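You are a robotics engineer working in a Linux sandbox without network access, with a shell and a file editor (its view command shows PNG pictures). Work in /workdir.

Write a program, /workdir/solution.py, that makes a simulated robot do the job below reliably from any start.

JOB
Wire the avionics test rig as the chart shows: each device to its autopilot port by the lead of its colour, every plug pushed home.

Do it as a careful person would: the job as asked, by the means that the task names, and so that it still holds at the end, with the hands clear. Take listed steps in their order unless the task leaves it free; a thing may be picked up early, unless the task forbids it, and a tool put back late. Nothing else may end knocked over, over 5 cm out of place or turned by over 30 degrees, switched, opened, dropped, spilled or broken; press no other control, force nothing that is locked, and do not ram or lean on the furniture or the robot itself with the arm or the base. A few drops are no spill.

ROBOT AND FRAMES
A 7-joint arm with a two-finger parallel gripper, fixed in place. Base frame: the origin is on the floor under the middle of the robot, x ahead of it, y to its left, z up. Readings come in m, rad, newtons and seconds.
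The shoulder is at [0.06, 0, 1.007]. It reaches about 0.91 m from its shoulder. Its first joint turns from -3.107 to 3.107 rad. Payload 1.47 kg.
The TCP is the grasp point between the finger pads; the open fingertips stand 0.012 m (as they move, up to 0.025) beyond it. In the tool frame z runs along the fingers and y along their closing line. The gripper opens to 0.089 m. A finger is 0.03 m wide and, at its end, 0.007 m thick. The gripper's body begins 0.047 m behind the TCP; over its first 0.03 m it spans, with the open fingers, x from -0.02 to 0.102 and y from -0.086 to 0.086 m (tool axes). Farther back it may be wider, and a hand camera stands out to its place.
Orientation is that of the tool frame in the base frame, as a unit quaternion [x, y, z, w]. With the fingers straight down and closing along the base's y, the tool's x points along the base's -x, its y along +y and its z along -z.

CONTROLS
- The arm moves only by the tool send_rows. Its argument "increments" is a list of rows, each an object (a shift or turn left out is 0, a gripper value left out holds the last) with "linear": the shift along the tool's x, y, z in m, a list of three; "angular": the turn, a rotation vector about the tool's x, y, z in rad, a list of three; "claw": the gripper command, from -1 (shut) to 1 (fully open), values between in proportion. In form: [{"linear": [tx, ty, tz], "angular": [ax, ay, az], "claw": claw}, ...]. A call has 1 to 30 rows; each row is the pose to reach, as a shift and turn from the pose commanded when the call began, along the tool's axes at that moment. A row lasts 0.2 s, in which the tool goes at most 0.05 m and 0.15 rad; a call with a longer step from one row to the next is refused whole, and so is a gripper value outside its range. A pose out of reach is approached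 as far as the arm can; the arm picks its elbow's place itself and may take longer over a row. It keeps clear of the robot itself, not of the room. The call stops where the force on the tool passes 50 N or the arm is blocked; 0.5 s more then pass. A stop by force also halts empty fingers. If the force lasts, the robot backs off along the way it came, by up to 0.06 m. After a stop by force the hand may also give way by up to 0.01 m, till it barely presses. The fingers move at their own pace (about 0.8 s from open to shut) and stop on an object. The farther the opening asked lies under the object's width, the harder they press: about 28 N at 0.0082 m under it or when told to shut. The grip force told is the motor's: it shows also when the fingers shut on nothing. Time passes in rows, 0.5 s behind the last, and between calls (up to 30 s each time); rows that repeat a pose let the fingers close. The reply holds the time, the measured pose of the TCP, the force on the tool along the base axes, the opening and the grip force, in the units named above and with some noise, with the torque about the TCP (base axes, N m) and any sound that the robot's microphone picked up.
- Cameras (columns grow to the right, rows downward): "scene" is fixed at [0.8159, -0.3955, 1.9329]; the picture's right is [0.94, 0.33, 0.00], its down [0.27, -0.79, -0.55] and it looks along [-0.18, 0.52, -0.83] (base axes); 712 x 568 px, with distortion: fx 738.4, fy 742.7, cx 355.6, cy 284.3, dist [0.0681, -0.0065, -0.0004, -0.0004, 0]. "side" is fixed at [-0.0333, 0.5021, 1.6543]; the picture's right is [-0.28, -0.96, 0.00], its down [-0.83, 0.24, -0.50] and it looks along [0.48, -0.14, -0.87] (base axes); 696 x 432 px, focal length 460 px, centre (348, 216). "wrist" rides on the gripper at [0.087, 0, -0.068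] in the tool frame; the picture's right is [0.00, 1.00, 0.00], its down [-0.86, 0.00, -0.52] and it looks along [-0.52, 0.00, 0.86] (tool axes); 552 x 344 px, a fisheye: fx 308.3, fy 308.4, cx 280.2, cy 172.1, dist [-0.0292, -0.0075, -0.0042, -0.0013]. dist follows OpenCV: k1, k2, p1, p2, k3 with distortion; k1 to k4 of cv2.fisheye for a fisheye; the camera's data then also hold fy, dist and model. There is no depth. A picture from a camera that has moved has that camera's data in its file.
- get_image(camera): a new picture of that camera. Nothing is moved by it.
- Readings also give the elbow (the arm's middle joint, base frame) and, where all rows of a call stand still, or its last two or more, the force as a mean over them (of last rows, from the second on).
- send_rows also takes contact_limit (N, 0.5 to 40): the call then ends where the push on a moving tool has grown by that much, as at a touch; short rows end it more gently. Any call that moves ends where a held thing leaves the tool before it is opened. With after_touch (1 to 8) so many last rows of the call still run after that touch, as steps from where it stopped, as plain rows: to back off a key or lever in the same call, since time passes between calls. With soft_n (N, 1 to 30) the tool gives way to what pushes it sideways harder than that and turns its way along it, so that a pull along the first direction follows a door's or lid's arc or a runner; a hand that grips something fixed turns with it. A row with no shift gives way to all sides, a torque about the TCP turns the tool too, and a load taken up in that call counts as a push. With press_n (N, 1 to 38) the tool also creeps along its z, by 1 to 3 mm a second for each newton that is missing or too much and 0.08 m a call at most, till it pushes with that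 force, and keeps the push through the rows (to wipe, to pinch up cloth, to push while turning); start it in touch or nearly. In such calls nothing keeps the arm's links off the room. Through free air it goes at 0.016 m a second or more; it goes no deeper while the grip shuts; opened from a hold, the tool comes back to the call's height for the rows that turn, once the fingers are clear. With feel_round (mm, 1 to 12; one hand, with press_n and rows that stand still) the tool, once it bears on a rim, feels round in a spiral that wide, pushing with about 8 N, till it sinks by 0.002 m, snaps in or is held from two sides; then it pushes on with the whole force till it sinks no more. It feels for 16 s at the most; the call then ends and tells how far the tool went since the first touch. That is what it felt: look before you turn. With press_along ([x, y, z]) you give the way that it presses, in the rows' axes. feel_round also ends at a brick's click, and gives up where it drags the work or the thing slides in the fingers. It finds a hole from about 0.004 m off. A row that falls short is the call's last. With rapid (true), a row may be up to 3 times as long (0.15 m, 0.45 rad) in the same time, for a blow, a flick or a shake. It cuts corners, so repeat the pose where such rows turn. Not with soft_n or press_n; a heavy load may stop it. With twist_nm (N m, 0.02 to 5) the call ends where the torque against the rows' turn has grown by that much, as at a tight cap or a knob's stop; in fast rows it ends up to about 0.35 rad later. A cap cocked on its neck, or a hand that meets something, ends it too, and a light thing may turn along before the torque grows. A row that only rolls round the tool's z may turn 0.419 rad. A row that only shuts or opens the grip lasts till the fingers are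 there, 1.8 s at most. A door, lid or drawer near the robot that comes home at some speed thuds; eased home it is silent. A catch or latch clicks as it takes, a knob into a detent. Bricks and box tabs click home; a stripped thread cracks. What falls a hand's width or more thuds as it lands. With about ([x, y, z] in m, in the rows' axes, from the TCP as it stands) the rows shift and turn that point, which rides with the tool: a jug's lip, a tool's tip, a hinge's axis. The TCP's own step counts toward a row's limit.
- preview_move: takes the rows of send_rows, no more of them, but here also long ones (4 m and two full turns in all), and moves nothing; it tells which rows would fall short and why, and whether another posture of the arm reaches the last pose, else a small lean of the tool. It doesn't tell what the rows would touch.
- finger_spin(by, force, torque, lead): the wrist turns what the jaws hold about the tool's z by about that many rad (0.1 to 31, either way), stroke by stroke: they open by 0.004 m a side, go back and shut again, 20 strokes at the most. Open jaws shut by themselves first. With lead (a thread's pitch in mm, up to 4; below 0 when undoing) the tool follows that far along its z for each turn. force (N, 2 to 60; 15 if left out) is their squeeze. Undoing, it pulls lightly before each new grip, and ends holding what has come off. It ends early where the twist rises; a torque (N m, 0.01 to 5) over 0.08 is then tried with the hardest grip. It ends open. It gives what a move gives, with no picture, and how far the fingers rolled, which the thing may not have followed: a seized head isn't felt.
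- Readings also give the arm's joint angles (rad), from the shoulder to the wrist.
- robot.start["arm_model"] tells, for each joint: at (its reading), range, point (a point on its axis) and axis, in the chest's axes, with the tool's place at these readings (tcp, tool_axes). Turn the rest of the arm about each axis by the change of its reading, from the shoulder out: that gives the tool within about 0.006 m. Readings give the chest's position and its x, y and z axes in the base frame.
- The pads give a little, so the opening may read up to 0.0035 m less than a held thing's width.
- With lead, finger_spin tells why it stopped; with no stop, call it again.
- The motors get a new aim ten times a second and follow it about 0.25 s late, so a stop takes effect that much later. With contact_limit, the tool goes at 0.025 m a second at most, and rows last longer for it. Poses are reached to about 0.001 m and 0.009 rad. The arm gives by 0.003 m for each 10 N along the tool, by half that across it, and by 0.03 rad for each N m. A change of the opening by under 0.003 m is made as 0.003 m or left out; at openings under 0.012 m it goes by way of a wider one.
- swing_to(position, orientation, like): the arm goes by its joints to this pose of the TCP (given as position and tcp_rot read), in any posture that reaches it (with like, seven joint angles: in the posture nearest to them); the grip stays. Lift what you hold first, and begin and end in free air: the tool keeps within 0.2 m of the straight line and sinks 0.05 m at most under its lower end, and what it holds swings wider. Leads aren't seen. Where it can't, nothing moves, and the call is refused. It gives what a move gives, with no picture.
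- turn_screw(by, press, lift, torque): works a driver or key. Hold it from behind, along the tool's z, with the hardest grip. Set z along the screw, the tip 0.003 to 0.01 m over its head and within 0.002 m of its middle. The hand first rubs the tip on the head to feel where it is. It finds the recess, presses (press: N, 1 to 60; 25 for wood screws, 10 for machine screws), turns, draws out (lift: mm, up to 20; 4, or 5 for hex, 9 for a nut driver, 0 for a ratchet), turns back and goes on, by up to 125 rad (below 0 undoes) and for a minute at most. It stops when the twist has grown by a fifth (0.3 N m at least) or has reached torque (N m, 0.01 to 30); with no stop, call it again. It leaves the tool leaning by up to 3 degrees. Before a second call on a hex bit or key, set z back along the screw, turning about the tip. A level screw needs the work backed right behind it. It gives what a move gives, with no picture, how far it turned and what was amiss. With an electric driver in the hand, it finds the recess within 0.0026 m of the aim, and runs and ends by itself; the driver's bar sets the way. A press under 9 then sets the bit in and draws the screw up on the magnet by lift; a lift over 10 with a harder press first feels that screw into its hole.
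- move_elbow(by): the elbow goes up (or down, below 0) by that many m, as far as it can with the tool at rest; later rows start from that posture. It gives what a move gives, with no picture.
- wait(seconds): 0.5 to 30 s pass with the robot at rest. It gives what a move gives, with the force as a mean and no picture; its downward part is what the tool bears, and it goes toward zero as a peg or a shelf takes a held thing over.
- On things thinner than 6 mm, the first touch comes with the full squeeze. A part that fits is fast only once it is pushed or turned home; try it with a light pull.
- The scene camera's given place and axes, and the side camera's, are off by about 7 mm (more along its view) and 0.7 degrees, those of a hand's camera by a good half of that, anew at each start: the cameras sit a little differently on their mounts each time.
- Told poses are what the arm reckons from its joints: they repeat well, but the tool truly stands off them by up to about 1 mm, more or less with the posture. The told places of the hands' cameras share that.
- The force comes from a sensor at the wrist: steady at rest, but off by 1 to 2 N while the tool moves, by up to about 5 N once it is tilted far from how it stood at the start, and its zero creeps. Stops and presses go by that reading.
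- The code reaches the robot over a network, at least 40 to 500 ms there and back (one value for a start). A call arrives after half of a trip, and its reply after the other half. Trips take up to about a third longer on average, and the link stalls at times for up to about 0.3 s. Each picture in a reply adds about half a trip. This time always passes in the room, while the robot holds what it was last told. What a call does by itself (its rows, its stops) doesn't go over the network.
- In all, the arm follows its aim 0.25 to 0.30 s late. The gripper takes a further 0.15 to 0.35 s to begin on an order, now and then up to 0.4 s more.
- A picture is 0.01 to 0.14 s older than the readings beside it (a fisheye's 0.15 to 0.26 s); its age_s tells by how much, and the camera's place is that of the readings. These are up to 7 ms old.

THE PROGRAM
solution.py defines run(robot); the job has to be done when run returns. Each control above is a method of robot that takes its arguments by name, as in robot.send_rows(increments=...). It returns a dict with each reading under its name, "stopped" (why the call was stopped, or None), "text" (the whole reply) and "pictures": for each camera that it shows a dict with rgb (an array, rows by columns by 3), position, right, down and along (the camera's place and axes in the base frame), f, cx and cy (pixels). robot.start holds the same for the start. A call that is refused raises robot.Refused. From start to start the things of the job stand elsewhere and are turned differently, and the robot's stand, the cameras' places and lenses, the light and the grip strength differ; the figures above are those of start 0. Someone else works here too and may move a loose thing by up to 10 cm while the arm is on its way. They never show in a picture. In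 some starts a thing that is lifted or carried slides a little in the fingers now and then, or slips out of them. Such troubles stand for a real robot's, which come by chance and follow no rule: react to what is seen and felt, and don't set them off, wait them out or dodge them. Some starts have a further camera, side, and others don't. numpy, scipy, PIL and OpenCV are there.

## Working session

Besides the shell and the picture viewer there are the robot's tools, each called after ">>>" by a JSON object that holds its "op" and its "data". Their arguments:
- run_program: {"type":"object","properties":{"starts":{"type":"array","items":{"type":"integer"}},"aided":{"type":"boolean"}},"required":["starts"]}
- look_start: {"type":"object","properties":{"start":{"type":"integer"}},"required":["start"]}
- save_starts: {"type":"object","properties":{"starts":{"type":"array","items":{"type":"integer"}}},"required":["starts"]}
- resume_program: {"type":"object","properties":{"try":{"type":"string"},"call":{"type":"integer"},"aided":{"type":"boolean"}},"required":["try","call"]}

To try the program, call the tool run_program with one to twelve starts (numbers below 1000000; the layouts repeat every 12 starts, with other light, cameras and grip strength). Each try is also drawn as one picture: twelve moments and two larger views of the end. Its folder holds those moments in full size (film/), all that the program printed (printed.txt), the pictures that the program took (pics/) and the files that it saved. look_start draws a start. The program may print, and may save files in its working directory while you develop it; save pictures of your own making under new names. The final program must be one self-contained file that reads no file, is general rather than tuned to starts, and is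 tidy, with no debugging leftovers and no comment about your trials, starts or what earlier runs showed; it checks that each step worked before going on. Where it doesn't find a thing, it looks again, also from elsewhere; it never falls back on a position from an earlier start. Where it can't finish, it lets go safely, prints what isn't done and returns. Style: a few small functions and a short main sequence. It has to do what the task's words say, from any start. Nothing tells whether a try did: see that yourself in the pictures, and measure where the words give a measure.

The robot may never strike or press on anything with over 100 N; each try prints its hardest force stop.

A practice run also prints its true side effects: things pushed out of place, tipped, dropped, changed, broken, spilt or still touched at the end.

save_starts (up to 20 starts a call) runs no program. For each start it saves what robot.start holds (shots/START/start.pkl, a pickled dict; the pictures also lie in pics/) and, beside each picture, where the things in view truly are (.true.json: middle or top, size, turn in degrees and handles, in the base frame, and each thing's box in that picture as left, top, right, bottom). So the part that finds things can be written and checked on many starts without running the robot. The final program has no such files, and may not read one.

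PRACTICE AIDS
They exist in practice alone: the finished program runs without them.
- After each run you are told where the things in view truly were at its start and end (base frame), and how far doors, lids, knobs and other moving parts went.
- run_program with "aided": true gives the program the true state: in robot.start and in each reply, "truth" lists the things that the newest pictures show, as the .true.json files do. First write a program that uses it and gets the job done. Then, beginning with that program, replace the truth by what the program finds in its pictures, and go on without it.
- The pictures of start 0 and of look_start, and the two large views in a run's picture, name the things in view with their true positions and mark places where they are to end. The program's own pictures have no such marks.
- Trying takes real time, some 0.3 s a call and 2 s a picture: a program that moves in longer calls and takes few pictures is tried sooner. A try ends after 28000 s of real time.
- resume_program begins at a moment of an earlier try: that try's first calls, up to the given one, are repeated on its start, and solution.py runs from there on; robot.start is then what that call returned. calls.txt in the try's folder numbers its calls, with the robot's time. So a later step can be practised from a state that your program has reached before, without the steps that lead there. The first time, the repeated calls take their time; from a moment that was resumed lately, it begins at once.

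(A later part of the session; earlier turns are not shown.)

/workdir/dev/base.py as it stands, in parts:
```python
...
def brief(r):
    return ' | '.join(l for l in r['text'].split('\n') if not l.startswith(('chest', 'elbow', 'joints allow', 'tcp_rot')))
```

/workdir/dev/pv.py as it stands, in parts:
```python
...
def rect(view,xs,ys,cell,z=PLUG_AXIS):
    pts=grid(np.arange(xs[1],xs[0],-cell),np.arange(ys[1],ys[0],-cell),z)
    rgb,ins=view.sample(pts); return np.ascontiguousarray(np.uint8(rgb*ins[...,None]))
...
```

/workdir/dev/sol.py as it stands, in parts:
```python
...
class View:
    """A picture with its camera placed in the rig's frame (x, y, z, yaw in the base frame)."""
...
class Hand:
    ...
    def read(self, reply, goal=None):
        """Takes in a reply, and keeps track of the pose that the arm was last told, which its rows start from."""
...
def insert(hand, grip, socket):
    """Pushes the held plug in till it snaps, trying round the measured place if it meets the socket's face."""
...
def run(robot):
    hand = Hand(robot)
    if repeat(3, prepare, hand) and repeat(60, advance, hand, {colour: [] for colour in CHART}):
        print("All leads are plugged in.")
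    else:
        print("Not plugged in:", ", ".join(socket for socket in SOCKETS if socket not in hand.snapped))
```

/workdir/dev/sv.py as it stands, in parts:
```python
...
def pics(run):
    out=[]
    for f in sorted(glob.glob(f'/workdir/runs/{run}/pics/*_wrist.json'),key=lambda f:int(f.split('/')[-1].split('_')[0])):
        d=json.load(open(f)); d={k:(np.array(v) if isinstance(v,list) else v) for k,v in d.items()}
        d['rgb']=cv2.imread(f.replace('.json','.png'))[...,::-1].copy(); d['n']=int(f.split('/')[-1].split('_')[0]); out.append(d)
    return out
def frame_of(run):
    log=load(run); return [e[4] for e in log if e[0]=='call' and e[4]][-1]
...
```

View /workdir/tmp/a.png

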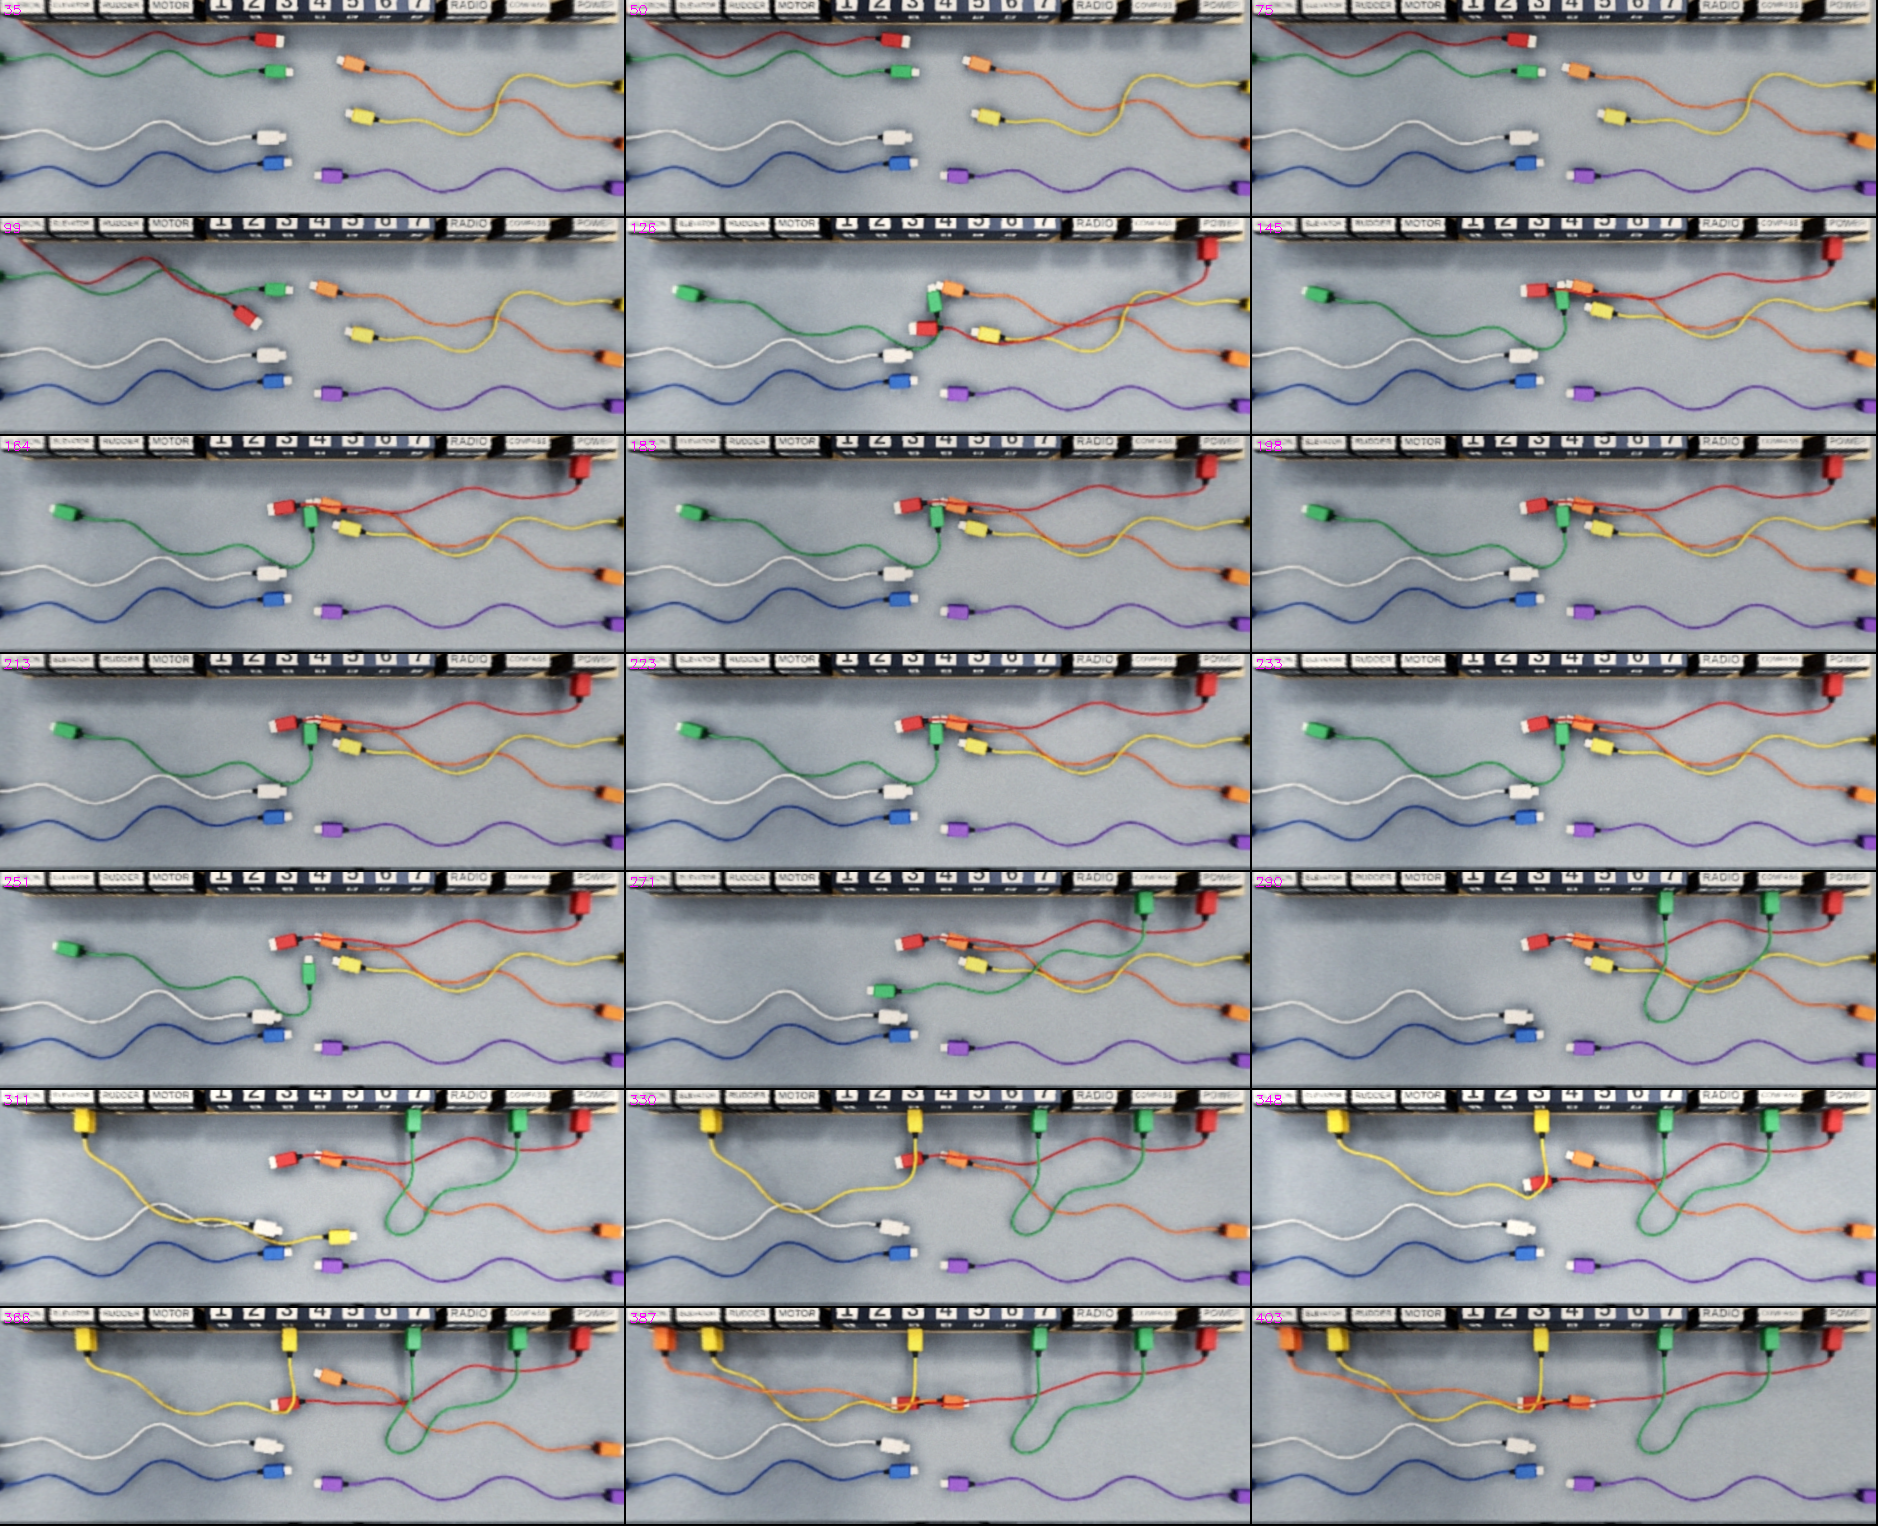

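```bash
cd /workdir; cat > dev/tab.py <<'E'
import sys,subprocess,re,glob,os
runs=sorted([os.path.basename(p) for b in sys.argv[1:] for p in glob.glob('/workdir/runs/%s_start*'%b)],key=lambda r:(int(r.split('start')[1])%12,r))
for r in runs:
    if not os.path.exists('/workdir/runs/%s/log.pkl'%r): continue
    try: out=subprocess.run(['python','/workdir/dev/brief.py',r],capture_output=True,text=True).stdout.splitlines()[1:]
    except Exception: continue
    s=''
    for l in out:
        w=l.split()
        if len(w)<3: continue
        s+=' '+(w[2][:3] if 'snap' in l else w[2][:1].lower()+'.' if not w[2].isdigit() else w[2]+'.')+('*' if ' down' in l and 'snap' in l else '')+('!' if '!' in l else '')
    pr=open('/workdir/runs/%s/printed.txt'%r).read()
    print(int(r.split('start')[1])%12,r,'OK ' if 'All leads' in pr or '\nTrue' in '\n'+pr else 'BAD',s[:150])
E
python dev/tab.py 013 022 023 025
```

```text
0 013_start24 OK   ELE* COM 7 3 POW 6 5 MOT AIL 1* RUD 2 RAD 4
0 022_start36 OK   ELE COM 7 3 POW 6 AIL 1 5 MOT RUD 2 RAD 4
0 023_start48 OK   ELE* COM 7 3 POW 6 a.! 5* MOT RUD 2 AIL 1 RAD 4
1 013_start25 OK   COM 7.! AIL 7* 1 POW 6 ELE 3 5 MOT RAD 4 RUD 2
1 022_start37 OK   COM 7 AIL 1 POW 6 ELE 3 5 MOT RAD 4 RUD 2
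1 023_start49 OK   COM 7 AIL 1* POW 6 ELE 3 5 MOT RAD 4 RUD 2
1 025_start1 BAD 
2 013_start26 BAD 
2 022_start38 BAD  ELE COM 7 MOT 3. 3. 5 AIL 1 RAD 4 RUD 2 POW 6 3. 3.! 3. 3.! 3. 3. 3. 3. 3. 3. 3. 3.! 3. 3.! 3. 3. 3. 3. 3. 3.! 3.! 3. 3.! 3. 3.
2 023_start50 BAD  ELE* COM 7.! 7. 7.! m. m. RAD 7. RUD* AIL 4 1. 1. 1. POW 1.! MOT 5 7.! 7.! 1* 7.! 7.! 7.! 3 2.! 7.! 7* 2* 6. 6. 6.! 6.! 6.! 6.! 6.! 6.! 6.! 6.!
2 025_start14 OK   COM 7 m. e. ELE 3 MOT 5 AIL 1 RAD 4 RUD 2 POW 6
2 025_start2 BAD  COM 7 m. e. ELE 3.! 3 MOT 5 RAD 4 p. AIL 1 RUD 2 POW 6.! 6.! 6.! 6.! 6.! 6.! 6.! 6.! 6.! 6.! 6.! 6.! 6.! 6.! 6.! 6.! 6.!
3 013_start27 OK   COM* 7 ELE POW 3.! 3.! 6.! 3 AIL 1 6* 5 MOT RUD 2 RAD 4
3 022_start39 OK   COM 7 ELE POW 6.! 3. 3. AIL 1 RUD 2 RAD 6. 3. 6 4 5 MOT 3
3 023_start51 OK   COM* 7 e.! POW AIL 6 1 ELE* 3 5 MOT RUD 2 RAD 4
3 025_start3 OK   e. c. COM 7 POW 6 ELE 3 AIL 1 5 MOT RUD 2 RAD 4
4 013_start28 OK   ELE* COM* 7 POW 3 6* AIL 1 5 MOT RAD 4 RUD 2
4 022_start40 OK   ELE COM 7 POW 3 6 5 MOT AIL 1 RAD 4 RUD 2
4 023_start52 OK   ELE* COM* 7 POW 3 6* 5 MOT AIL 1 RAD 4 RUD 2
4 025_start4 OK   c. COM 7 e. ELE 3 POW 6 5 MOT AIL 1 RAD 4 RUD 2
5 013_start29 OK   COM 7* ELE 3 POW 6* AIL 1 5 MOT RUD 2 RAD 4
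5 022_start41 OK   COM 7 ELE 3 POW 6. AIL 1. 1. 6 RUD 2 RAD 4 1 5 MOT
5 023_start53 OK   COM 7 ELE POW 6 3 AIL 1* 5 MOT RUD 2 RAD 4
5 025_start5 BAD 
6 013_start30 OK   COM* ELE* 7.! 7 3 POW 6. 6.! 6.! a.! 6.! RAD 6* RUD 2 AIL* 1* 4 5 MOT
6 022_start42 OK   COM ELE 7 3 POW 6 5 MOT AIL 1 RAD 4 RUD 2
6 023_start54 OK   COM* ELE* 7* 3 POW 6 5 MOT AIL 1 RAD 4 RUD 2
6 025_start6 OK   e. e. c. COM 7 ELE 3 POW 6 5 MOT AIL 1 RAD 4 RUD 2
7 013_start31 OK   ELE* POW* 6* COM 7 3 5 MOT AIL 1* RUD 2 RAD 4
7 022_start43 OK   ELE POW 6 COM 7 3 AIL 1 5 MOT RUD 2 RAD 4
7 023_start55 OK   ELE* POW* 6* COM 7 3* AIL 1* 5 MOT RUD 2 RAD 4
7 025_start7 OK   e. c. p. POW 6 COM 7 ELE 3 5 MOT AIL 1 RUD 2 RAD 4
8 013_start32 OK   POW* ELE* 6 COM* 7 3 AIL 1* 5 MOT RAD 4 RUD 2
8 022_start44 OK   POW ELE 6 COM 7 3 AIL 1 5 MOT RAD 4 RUD 2
8 023_start56 OK   POW* ELE* 6* COM* 7 3 AIL 1* 5 MOT RAD 4 RUD 2
8 025_start8 OK   e. p. POW 6. 6 c. COM 7 ELE 3 AIL 1. 1 5 MOT RAD 4 RUD 2
9 013_start33 BAD  ELE COM 7.! 7* POW 3 RAD 6. 6.! 6.! 6.! 6.! AIL 1* 6 4.! 4.! RUD 2 4.! 4.! 4.! 5 MOT 4.! 4.! 4.! 4.! 4.! 4.! 4.! 4.! 4.! 4.! 4.! 4.! 4.! 4.! 4.! 4.!
9 022_start45 OK   ELE COM 7 POW 3 RAD 6. AIL 6 RUD 2 4 1 5 MOT
9 023_start57 BAD  ELE c. POW 6. 6* RAD AIL RUD 4 1 COM* 7.! 7.! 7* 3. 2 5 MOT 3. 3.! 3. 3. 3. 3. 3. 3. 3. 3. 3.! 3. 3. 3. 3. 3. 3.! 3. 3.! 3. 3. 3.
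9 025_start21 OK   COM 7 ELE 3 POW 6 RAD 4 AIL 1.! 1. 1.! 1. 1 5 MOT RUD 2
9 025_start9 BAD  COM 7 ELE 3 POW 6 RAD 4 AIL 1. 1.! 1.! 1. 1.! 5 MOT RUD 2 1. 1.! 1. 1.! 1. 1.! 1. 1.! 1. 1.! 1. 1.! 1.!
10 013_start34 OK   p.! AIL COM* 7 ELE RAD POW* 6* 1 3 4 5 MOT RUD 2
10 022_start46 OK   POW AIL 6. 1. 1.! 6 COM 7.! 7. 7.! ELE 1 RAD 4 RUD 7. 7. 5 MOT 7. 7. 7. 3 7.! 2 3 7. 7.! 7. 7
10 023_start58 OK   POW* AIL 1* 6 COM 7 ELE 3 5.! RAD r.! RUD* 2 5* 4 MOT
10 025_start10 BAD  a. p. POW 6. 6. 6. 6.! 6.! a.! a.! c. COM 7 ELE 3 6. 6. AIL 1.! 1. 1 5. 5 MOT RUD 2 p. p. RAD 4.! 4.! 4.!
11 013_start35 OK   c.! ELE POW 6 AIL 1* COM* 7 3 5 MOT RAD 4 RUD 2
11 022_start47 OK   COM 7 ELE 3 POW 6 AIL 1 5 MOT RAD 4 RUD 2
11 023_start59 OK   COM* 7 ELE 3* POW 6 AIL 1* 5 MOT RAD 4 RUD 2
```

```bash
cd /workdir; cat dev/first.py; cat dev/wide.py; cat dev/show.py; cat dev/pv.py
```

```text
"""first.py OUT COLS IDX RUN...: survey picture number IDX of each run"""
import sys; sys.path.insert(0,'/workdir/dev')
from sv import *
ims=[]
for run in sys.argv[4:]:
    fr,mo=frame_of(run); vs=[View(p,fr,mo) for p in pics(run)]
    vs=[v for v in vs if v.place[2]>0.3 and abs(v.place[1])<0.03 and v.picture['n']>20]
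    v=vs[int(sys.argv[3])]
    im=rect(v,(-0.24,0.03),(-0.22,0.26),0.0008); cv2.putText(im,'%s %d'%(run,v.picture['n']),(3,14),0,0.45,(255,0,255),1); ims.append(im)
cols=int(sys.argv[2]); ims=[np.pad(i,((0,2),(0,2),(0,0))) for i in ims]
while len(ims)%cols: ims.append(ims[0]*0)
cv2.imwrite(sys.argv[1],np.vstack([np.hstack(ims[i:i+cols]) for i in range(0,len(ims),cols)])[...,::-1])
"""wide.py OUT CELL RUN:IDX ...: whole-table survey picture"""
import sys; sys.path.insert(0,'/workdir/dev')
from sv import *
ims=[]
for a in sys.argv[3:]:
    run,i=a.split(':'); fr,mo=frame_of(run); vs=[View(p,fr,mo) for p in pics(run)]
    vs=[v for v in vs if v.place[2]>0.3 and abs(v.place[1])<0.03 and v.picture['n']>20]
    v=vs[int(i)]
    im=rect(v,(-0.24,0.03),(-0.46,0.46),float(sys.argv[2])); cv2.putText(im,'%s %d'%(run,v.picture['n']),(3,14),0,0.45,(255,0,255),1); ims.append(im)
cv2.imwrite(sys.argv[1],np.vstack(ims)[...,::-1])
"""show.py RUN [from [to]] : one line per logged step"""
import sys,pickle; sys.path.insert(0,'/workdir/dev')
from sol import *
def load(run):
    try: return pickle.load(open(f'/workdir/runs/{run}/log.pkl','rb'))
    except Exception:
        u=pickle._Unpickler(open(f'/workdir/runs/{run}/log.pkl','rb'))
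        try: u.load()
        except Exception: pass
        st=u.metastack+[u.stack]
        return [e for e in list(st[0][0])+list(st[1]) if isinstance(e,tuple)]
def rigpose(rep,fr):
    x,y,z=(spin(-fr[3])@Rotation.from_quat(rep['tcp_rot']).as_matrix()).T
    return np.r_[1e3*spin(-fr[3])@(rep['position']-fr[:3]),np.arctan2(y[0],-y[1])/DEG,np.arctan2(x[2],-z[2])/DEG]
def fmt(a):
    if isinstance(a,dict):
        if 'score' in a: return '%s(%.0f,%.0f,%.0f°,%.2f)'%(a['colour'][0],a['x']*1e3,a['y']*1e3,a['yaw']/DEG,a['score'])
        return ' '.join(fmt(v) for v in a.values())
    if isinstance(a,(list,tuple)): return ' '.join(fmt(x) for x in a if x is not None)
    if isinstance(a,np.ndarray): return '['+' '.join('%.4f'%x for x in a.ravel())+']'
    if isinstance(a,(float,np.floating)): return '%.4f'%a
    if isinstance(a,set) or a is None: return ''
    return str(a)
if __name__=='__main__':
    log=load(sys.argv[1]); lo=int(sys.argv[2]) if len(sys.argv)>2 else 0; hi=int(sys.argv[3]) if len(sys.argv)>3 else 1e9
    n=0
    for e in log:
        if e[0]=='call': n=e[5]
        if not lo<=n<=hi: continue
        if e[0]=='call':
            _,name,kw,r,fm,n=e
            if 'position' not in r or not fm: print(' ',n,'pic'); continue
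            fr=fm[0]
            print(' ',n,'%.0fs'%r['time_s'],*['%.1f'%v for v in rigpose(r,fr)],'w%.1f'%(r['gripper_width']*1e3),'F',*['%.0f'%v for v in spin(-fr[3])@r['wrist_force']],'J3=%.1f'%r['joint angles'][2],
                  'lim%s'%kw['contact_limit'] if 'contact_limit' in kw else '',name if name!='send_rows' else '','STOP' if r['stopped'] else '',r.get('heard') or '','REACH' if any('reach' in k for k in r) else '')
        elif e[0]=='in':
            if e[1] not in('fit_rig','match_rig','choose','survey'): print('>',e[1],fmt(e[2]))
        elif e[0]=='out':
            if fmt(e[2]): print('<',e[1],fmt(e[2]))
        else: print('!',*e[1:2],e[-1])
"""pv.py OUT RUN:N[:r|h|s] ... : raw (r), hover-rectified (h) or survey-rectified (s) picture at/after call N"""
import sys; sys.path.insert(0,'/workdir/dev')
from show import *
from mont import mont
def pic(log,n):
    for i,e in enumerate(log):
        if e[0]=='call' and e[5]>=n and e[3].get('pictures'):
            p=e[3]['pictures']; return i,e[5],(p.get('wrist') or list(p.values())[0]),e[4]
def rect(view,xs,ys,cell,z=PLUG_AXIS):
    pts=grid(np.arange(xs[1],xs[0],-cell),np.arange(ys[1],ys[0],-cell),z)
    rgb,ins=view.sample(pts); return np.ascontiguousarray(np.uint8(rgb*ins[...,None]))
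if __name__=='__main__':
    ims=[]; logs={}
    for a in sys.argv[3:]:
        run,n,*k=a.split(':'); k=k[0] if k else 'r'
        log=logs.setdefault(run,None) or load(run); logs[run]=log
        i,n,p,(fr,mo)=pic(log,int(n)); v=View(p,fr,mo)
        if k=='r': im=p['rgb'].copy()
        elif k=='s': im=rect(v,(-0.26,0.07),(-0.48,0.48),0.001)
        else:
            pl=[e[2][0] for e in log[i:] if e[0]=='out' and e[1]=='inspect'][0]
            im=rect(v,(pl['x']-0.086,pl['x']+0.086),(pl['y']-0.1,pl['y']+0.1),0.0005)
        cv2.putText(im,'%s:%d'%(run[-7:],n),(3,14),0,0.45,(255,0,255),1); ims.append(im)
    H=max(i.shape[0] for i in ims); W=max(i.shape[1] for i in ims); cols=int(sys.argv[2])
    ims=[np.pad(i,((0,H-i.shape[0]+2),(0,W-i.shape[1]+2),(0,0))) for i in ims]
    while len(ims)%cols: ims.append(ims[0]*0)
    cv2.imwrite(sys.argv[1],np.vstack([np.hstack(ims[i:i+cols]) for i in range(0,len(ims),cols)])[...,::-1])
```

```bash
cd /workdir; python dev/wide.py tmp/a.png 0.0007 025_start2:0 025_start9:0 025_start10:0 025_start8:0
```

```text
(no output)
```

View /workdir/tmp/a.png

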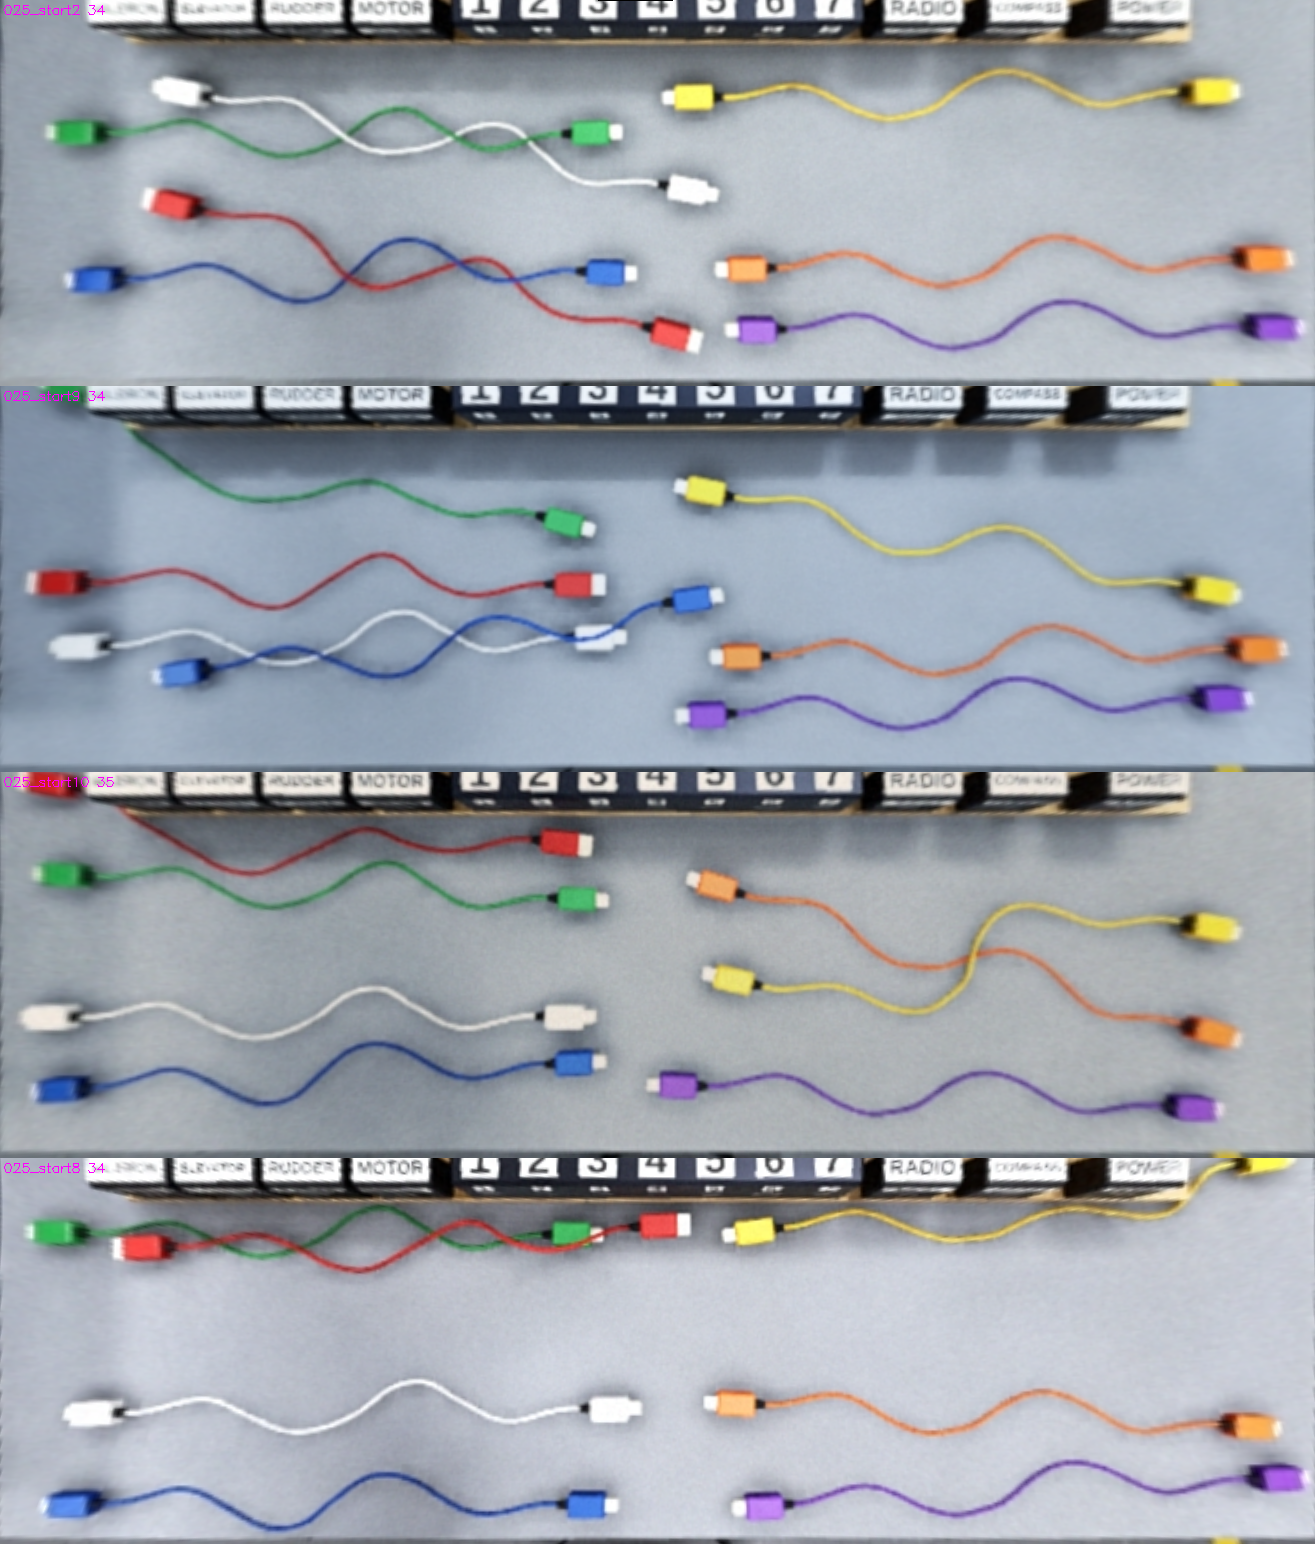

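```bash
cd /workdir; python dev/brief.py 025_start2 025_start14 | cut -c1-150 | grep -v "not where"; python dev/sv.py tmp/a.png 3 025_start2 2 17;  python dev/sv.py tmp/b.png 3 025_start14 2 17; python -c "
import cv2,numpy as np
cv2.imwrite('tmp/a.png',np.vstack([cv2.imread('tmp/a.png'),cv2.imread('tmp/b.png')]))"
```

```text
=== 025_start2 [0.7084 -0.0337 0.7296 -0.0004] [0.0013 0.0028 0.0035 -0.0011 0.0085 -0.0119] floor -0.2 z 729.4
35 66s COMPASS g(-63,47,-87°,1.47) S0 w16.0 pull-105,-230 h0.2,0.9,-0.3 p1 [snap x-21]
54 114s 7 g(-106,91,96°,1.50) S0 w16.0 pull-80,-108 h-1.9,0.9,0.0 p-0 [snap x-19]
72 154s MOTOR ASIDE95 w(-57,5,105°,1.27) S12 w13.3 STR(-64,32,) down
89 188s ELEVATOR y(-38,-26,93°,1.37) E0 w26.5 down
105 218s ELEVATOR y(-73,-29,96°,1.39) S0 w16.0 pull-65,275 h-2.1,1.2,1.5 p-4 [snap x-21]
124 264s 3 y(-36,-41,-72°,1.39) E0 !take:right in the fingers w33.7@131
138 288s 3 y(-36,-41,-72°,1.38) S-6 w16.0 pull-80,36 h1.4,1.2,1.2 p-2 [snap x-29]
156 324s MOTOR w(-55,98,84°,1.51) S0 w16.0 pull-55,345 h-1.7,0.9,-0.1 p0 [snap x-20]
175 372s 5 w(-57,-17,-135°,1.53) S0 w16.0 pull-80,-36 h-0.4,0.9,0.2 p0 [snap x-21]
193 407s RADIO b(-160,36,-93°,1.45) S0 w16.0 pull-185,-165 h0.3,1.1,0.2 p-0 [snap x-21]
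212 455s 4 b(-168,142,108°,1.50) S0 w16.0 pull-80,0 h-4.1,1.1,-0.4 p0 [snap x-18]
236 502s POWER ASIDE66 r(-77,105,63°,1.45) S0 w16.0 down
258 540s AILERON o(-159,-64,81°,1.40) S0 w16.0 pull-145,330 h-1.0,1.2,-0.7 p2 [snap x-20]
283 602s 1 o(-187,22,-108°,1.38) S0 w16.0 pull-80,108 h-0.5,1.1,0.4 p-1 [snap x-21]
307 650s RUDDER p(-200,-70,90°,1.49) S0 w16.0 pull-165,280 h-1.7,1.0,-0.0 p0 [snap x-20]
332 713s 2 p(-176,-68,-90°,1.45) S0 w16.0 pull-80,72 h0.8,1.0,0.3 p-0 [snap x-22]
356 761s POWER r(-143,165,93°,1.47) S0 w16.0 pull-80,-305 h-2.2,1.1,-0.0 p0 [snap x-17] P38
=== 025_start14 [0.7078 -0.0345 0.7290 0.0000] [0.0000 -0.0045 0.0011 0.0007 0.0033 0.0022] floor 0.4 z 729.4
35 63s COMPASS g(-63,47,-87°,1.44) S0 w16.1 pull-105,-230 h-0.4,0.4,0.2 p-0 [snap x-20] P38
55 112s 7 g(-108,90,99°,1.49) S0 w16.1 pull-80,-108 h-2.7,0.8,0.2 p-0 [snap x-20]
73 151s MOTOR ASIDE99 w(-57,2,105°,1.25) S18 w12.7 STR(-66,35,) down
90 183s ELEVATOR y(-38,-26,93°,1.42) E0 w26.0 down
106 211s ELEVATOR y(-73,-29,96°,1.36) S0 w16.1 pull-65,275 h-1.2,0.7,1.4 p-4 [snap x-22]
125 255s 3 y(-39,-41,-78°,1.39) S-6 w16.1 pull-80,36 h-0.2,0.6,0.1 p-0 [snap x-27]
143 290s MOTOR w(-58,98,87°,1.51) S0 w16.1 pull-55,345 h-1.4,1.0,-0.0 p0 [snap x-20]
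162 336s 5 w(-43,-19,-123°,1.53) S0 w16.1 pull-80,-36 h-1.9,0.6,0.1 p-0 [snap x-20]
180 370s AILERON o(-159,-65,78°,1.39) S0 w16.1 pull-55,330 h-1.5,0.4,0.1 p-0 [snap x-20]
199 421s 1 o(-124,28,-84°,1.41) S0 w16.1 pull-80,108 h-0.7,0.7,0.1 p0 [snap x-21]
217 456s RADIO b(-160,36,-90°,1.46) S0 w16.1 pull-185,-165 h-1.2,0.6,0.7 p-1 [snap x-19] P38
237 506s 4 b(-169,143,108°,1.47) S0 w16.1 pull-80,0 h-3.8,1.1,-0.2 p0 [snap x-19]
255 543s RUDDER p(-200,-70,87°,1.45) S0 w16.1 pull-135,280 h-0.8,0.6,0.0 p0 [snap x-21]
274 596s 2 p(-154,-78,-93°,1.46) S0 w16.1 pull-80,72 h-1.7,0.3,1.5 p-4 [snap x-21]
292 634s POWER r(-215,-41,-171°,1.45) S0 w16.1 pull-205,-305 h-3.1,0.6,0.7 p-2 [snap x-20]
311 685s 6 r(-143,8,87°,1.44) S0 w16.1 pull-80,-72 h-3.1,0.8,-0.3 p0 [snap x-19]
```

View /workdir/tmp/a.png

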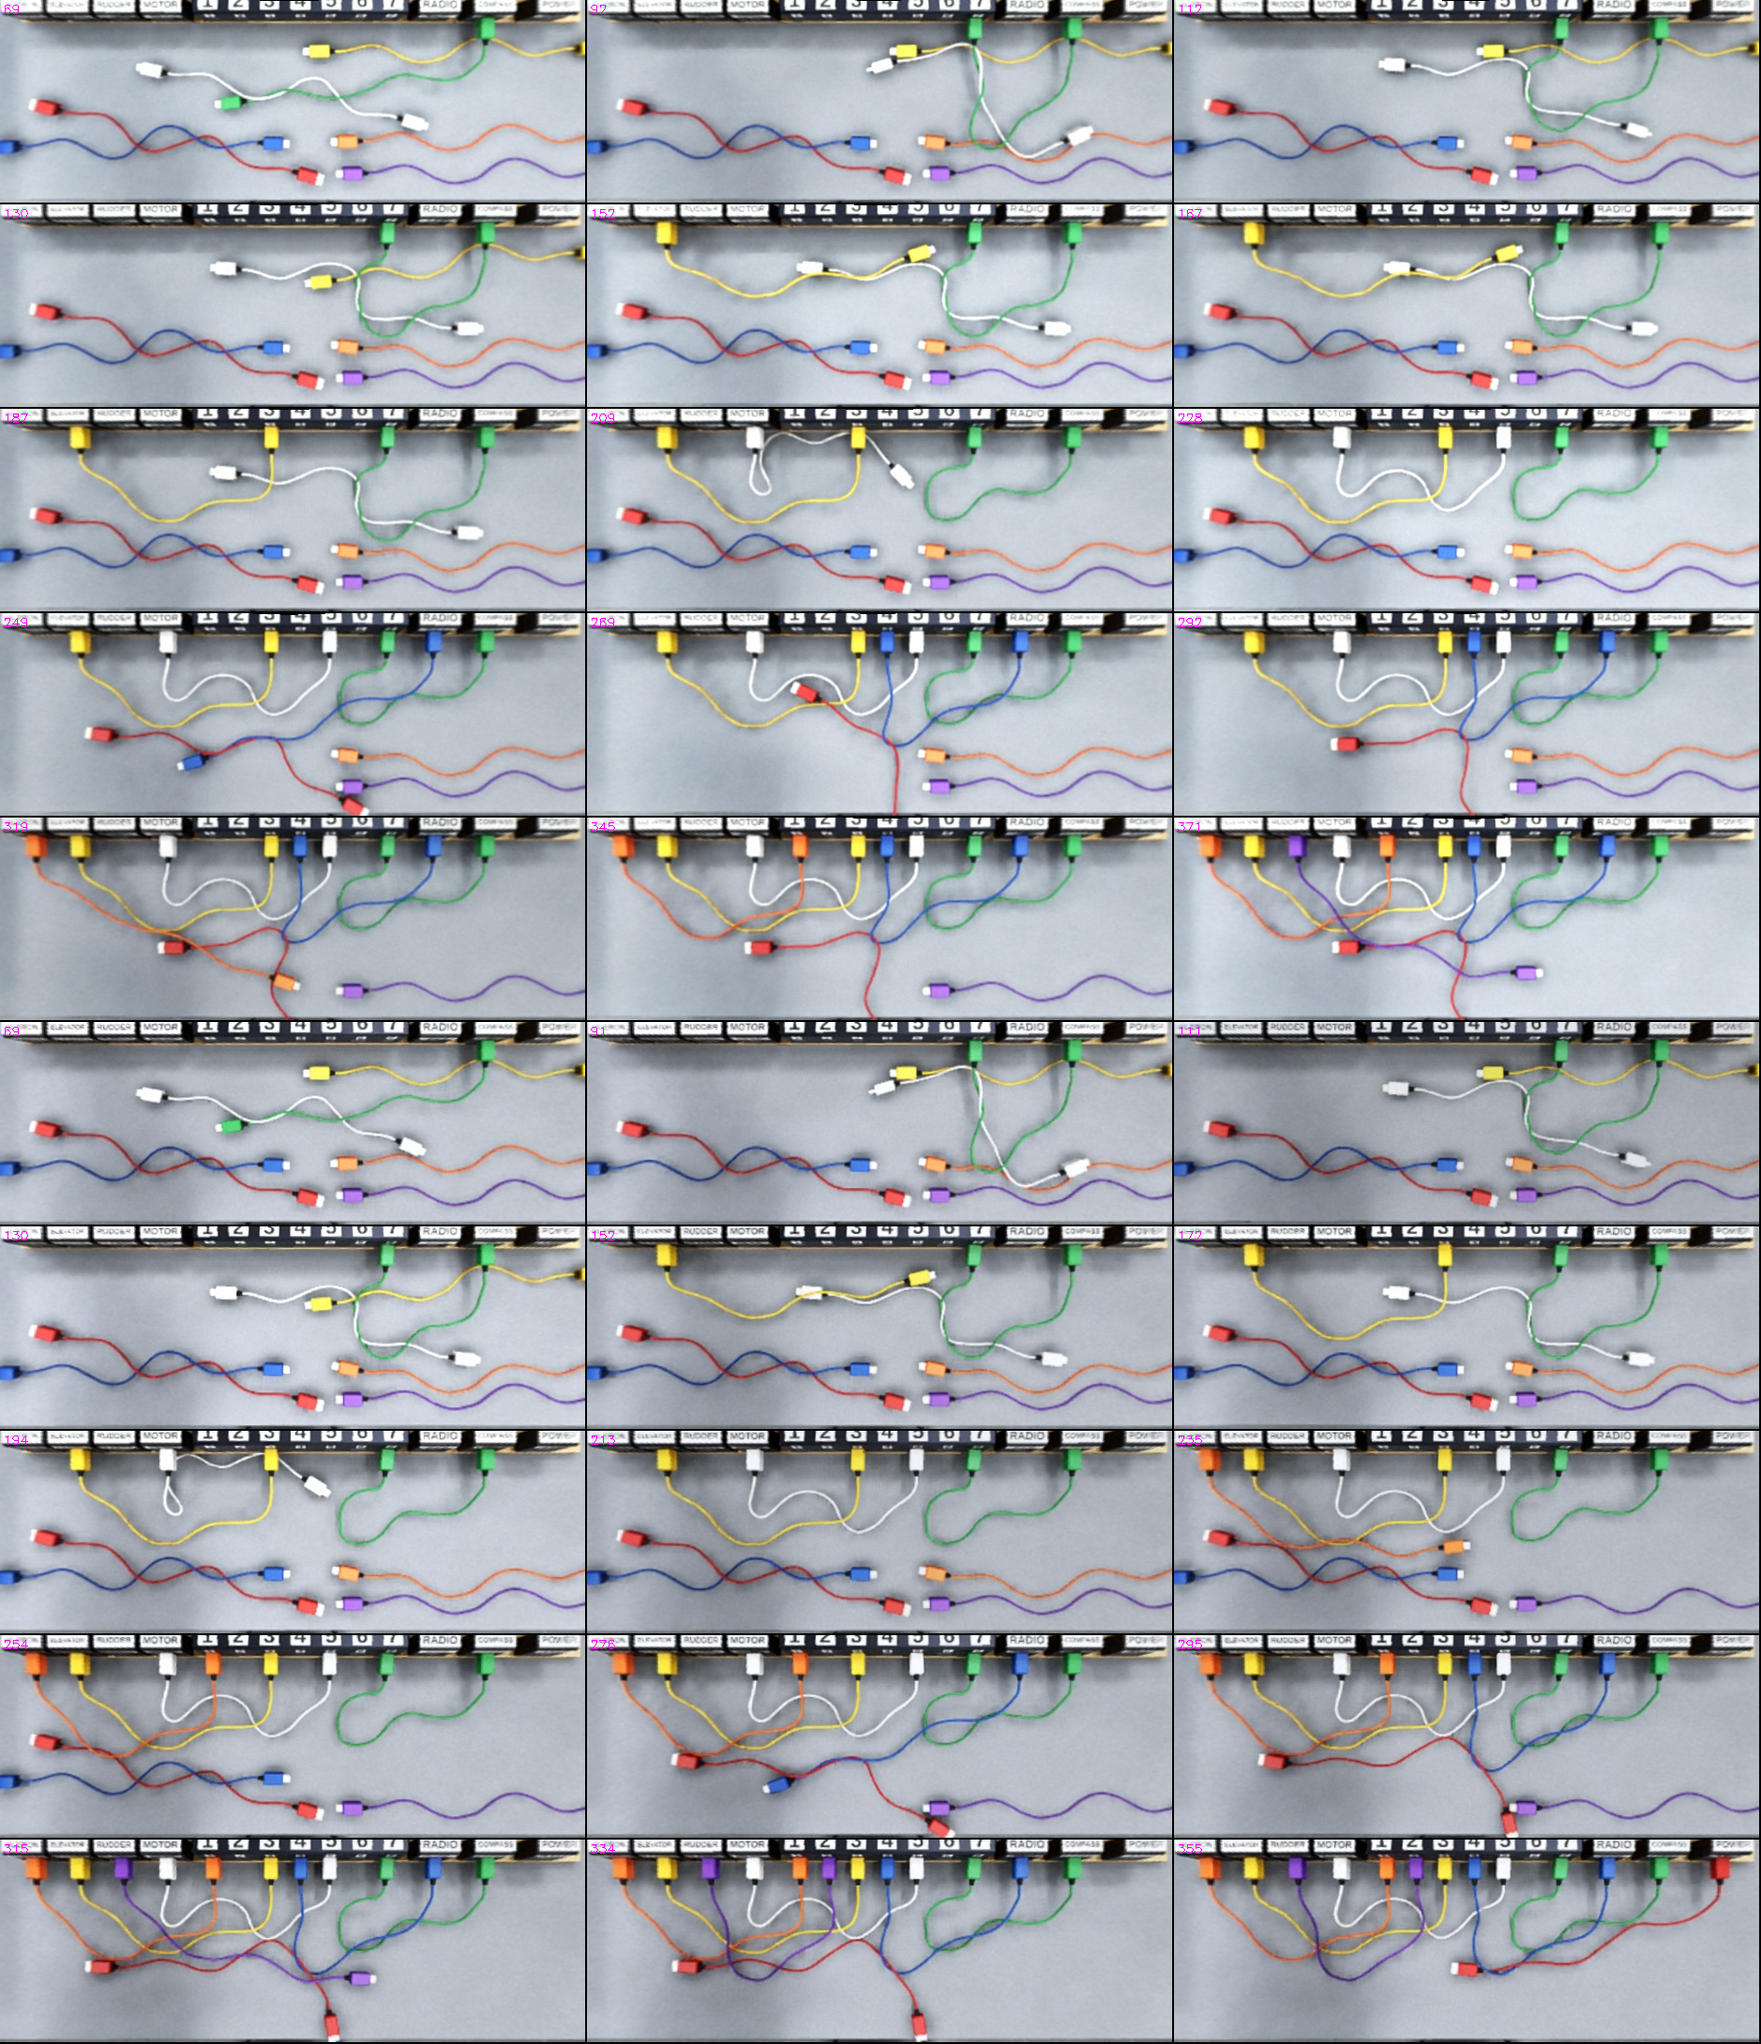

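```bash
cd /workdir; python dev/wide.py tmp/a.png 0.001 023_start48:0 023_start49:0 023_start51:0 023_start52:0; python dev/wide.py tmp/b.png 0.001  023_start53:0 023_start54:0 023_start55:0 023_start59:0; python -c "
import cv2,numpy as np
cv2.imwrite('tmp/a.png',np.hstack([cv2.imread('tmp/a.png'),cv2.imread('tmp/b.png')]))"
```

```text
(no output)
```

View /workdir/tmp/a.png

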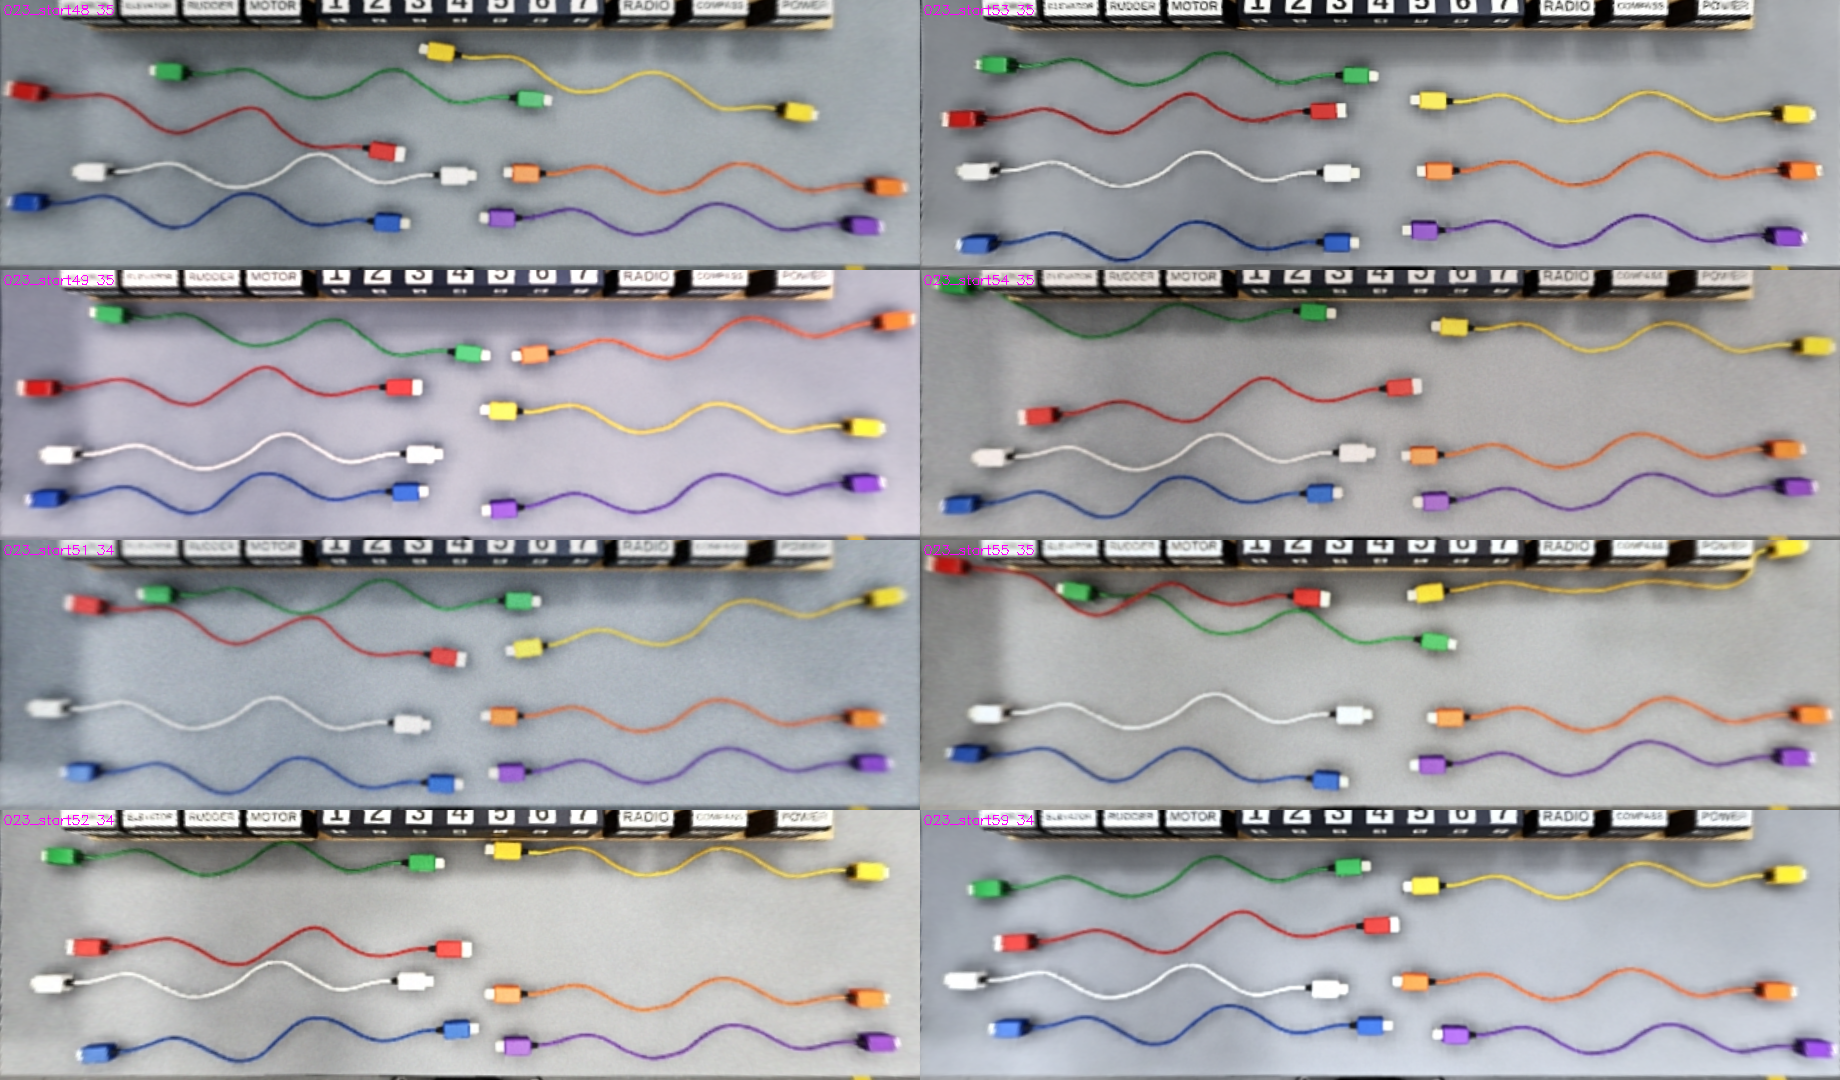

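```bash
cd /workdir; cat > dev/t50.py <<'E'
import sys; sys.path.insert(0,'/workdir/dev')
from sv import *
def close(run):
    fr,mo=frame_of(run); vs=[View(p,fr,mo) for p in pics(run)]
    l=[v for v in vs if abs(v.place[1]-0.22)<0.02 and abs(v.place[2]-0.2)<0.02][0]
    r=[v for v in vs if abs(v.place[1]+0.2)<0.02 and abs(v.place[2]-0.2)<0.02][0]
    return l,r
if __name__=='__main__':
    rows=[]
    for run in sys.argv[1:]:
        l,r=close(run)
        rows.append(np.hstack([rect(l,(-0.24,0.02),(0,0.44),0.0006),rect(r,(-0.24,0.02),(-0.44,0),0.0006)]))
    cv2.imwrite('tmp/a.png',np.vstack(rows)[...,::-1])
E
python dev/t50.py 025_start2 025_start7 025_start8 025_start10
```

```text
(no output)
```

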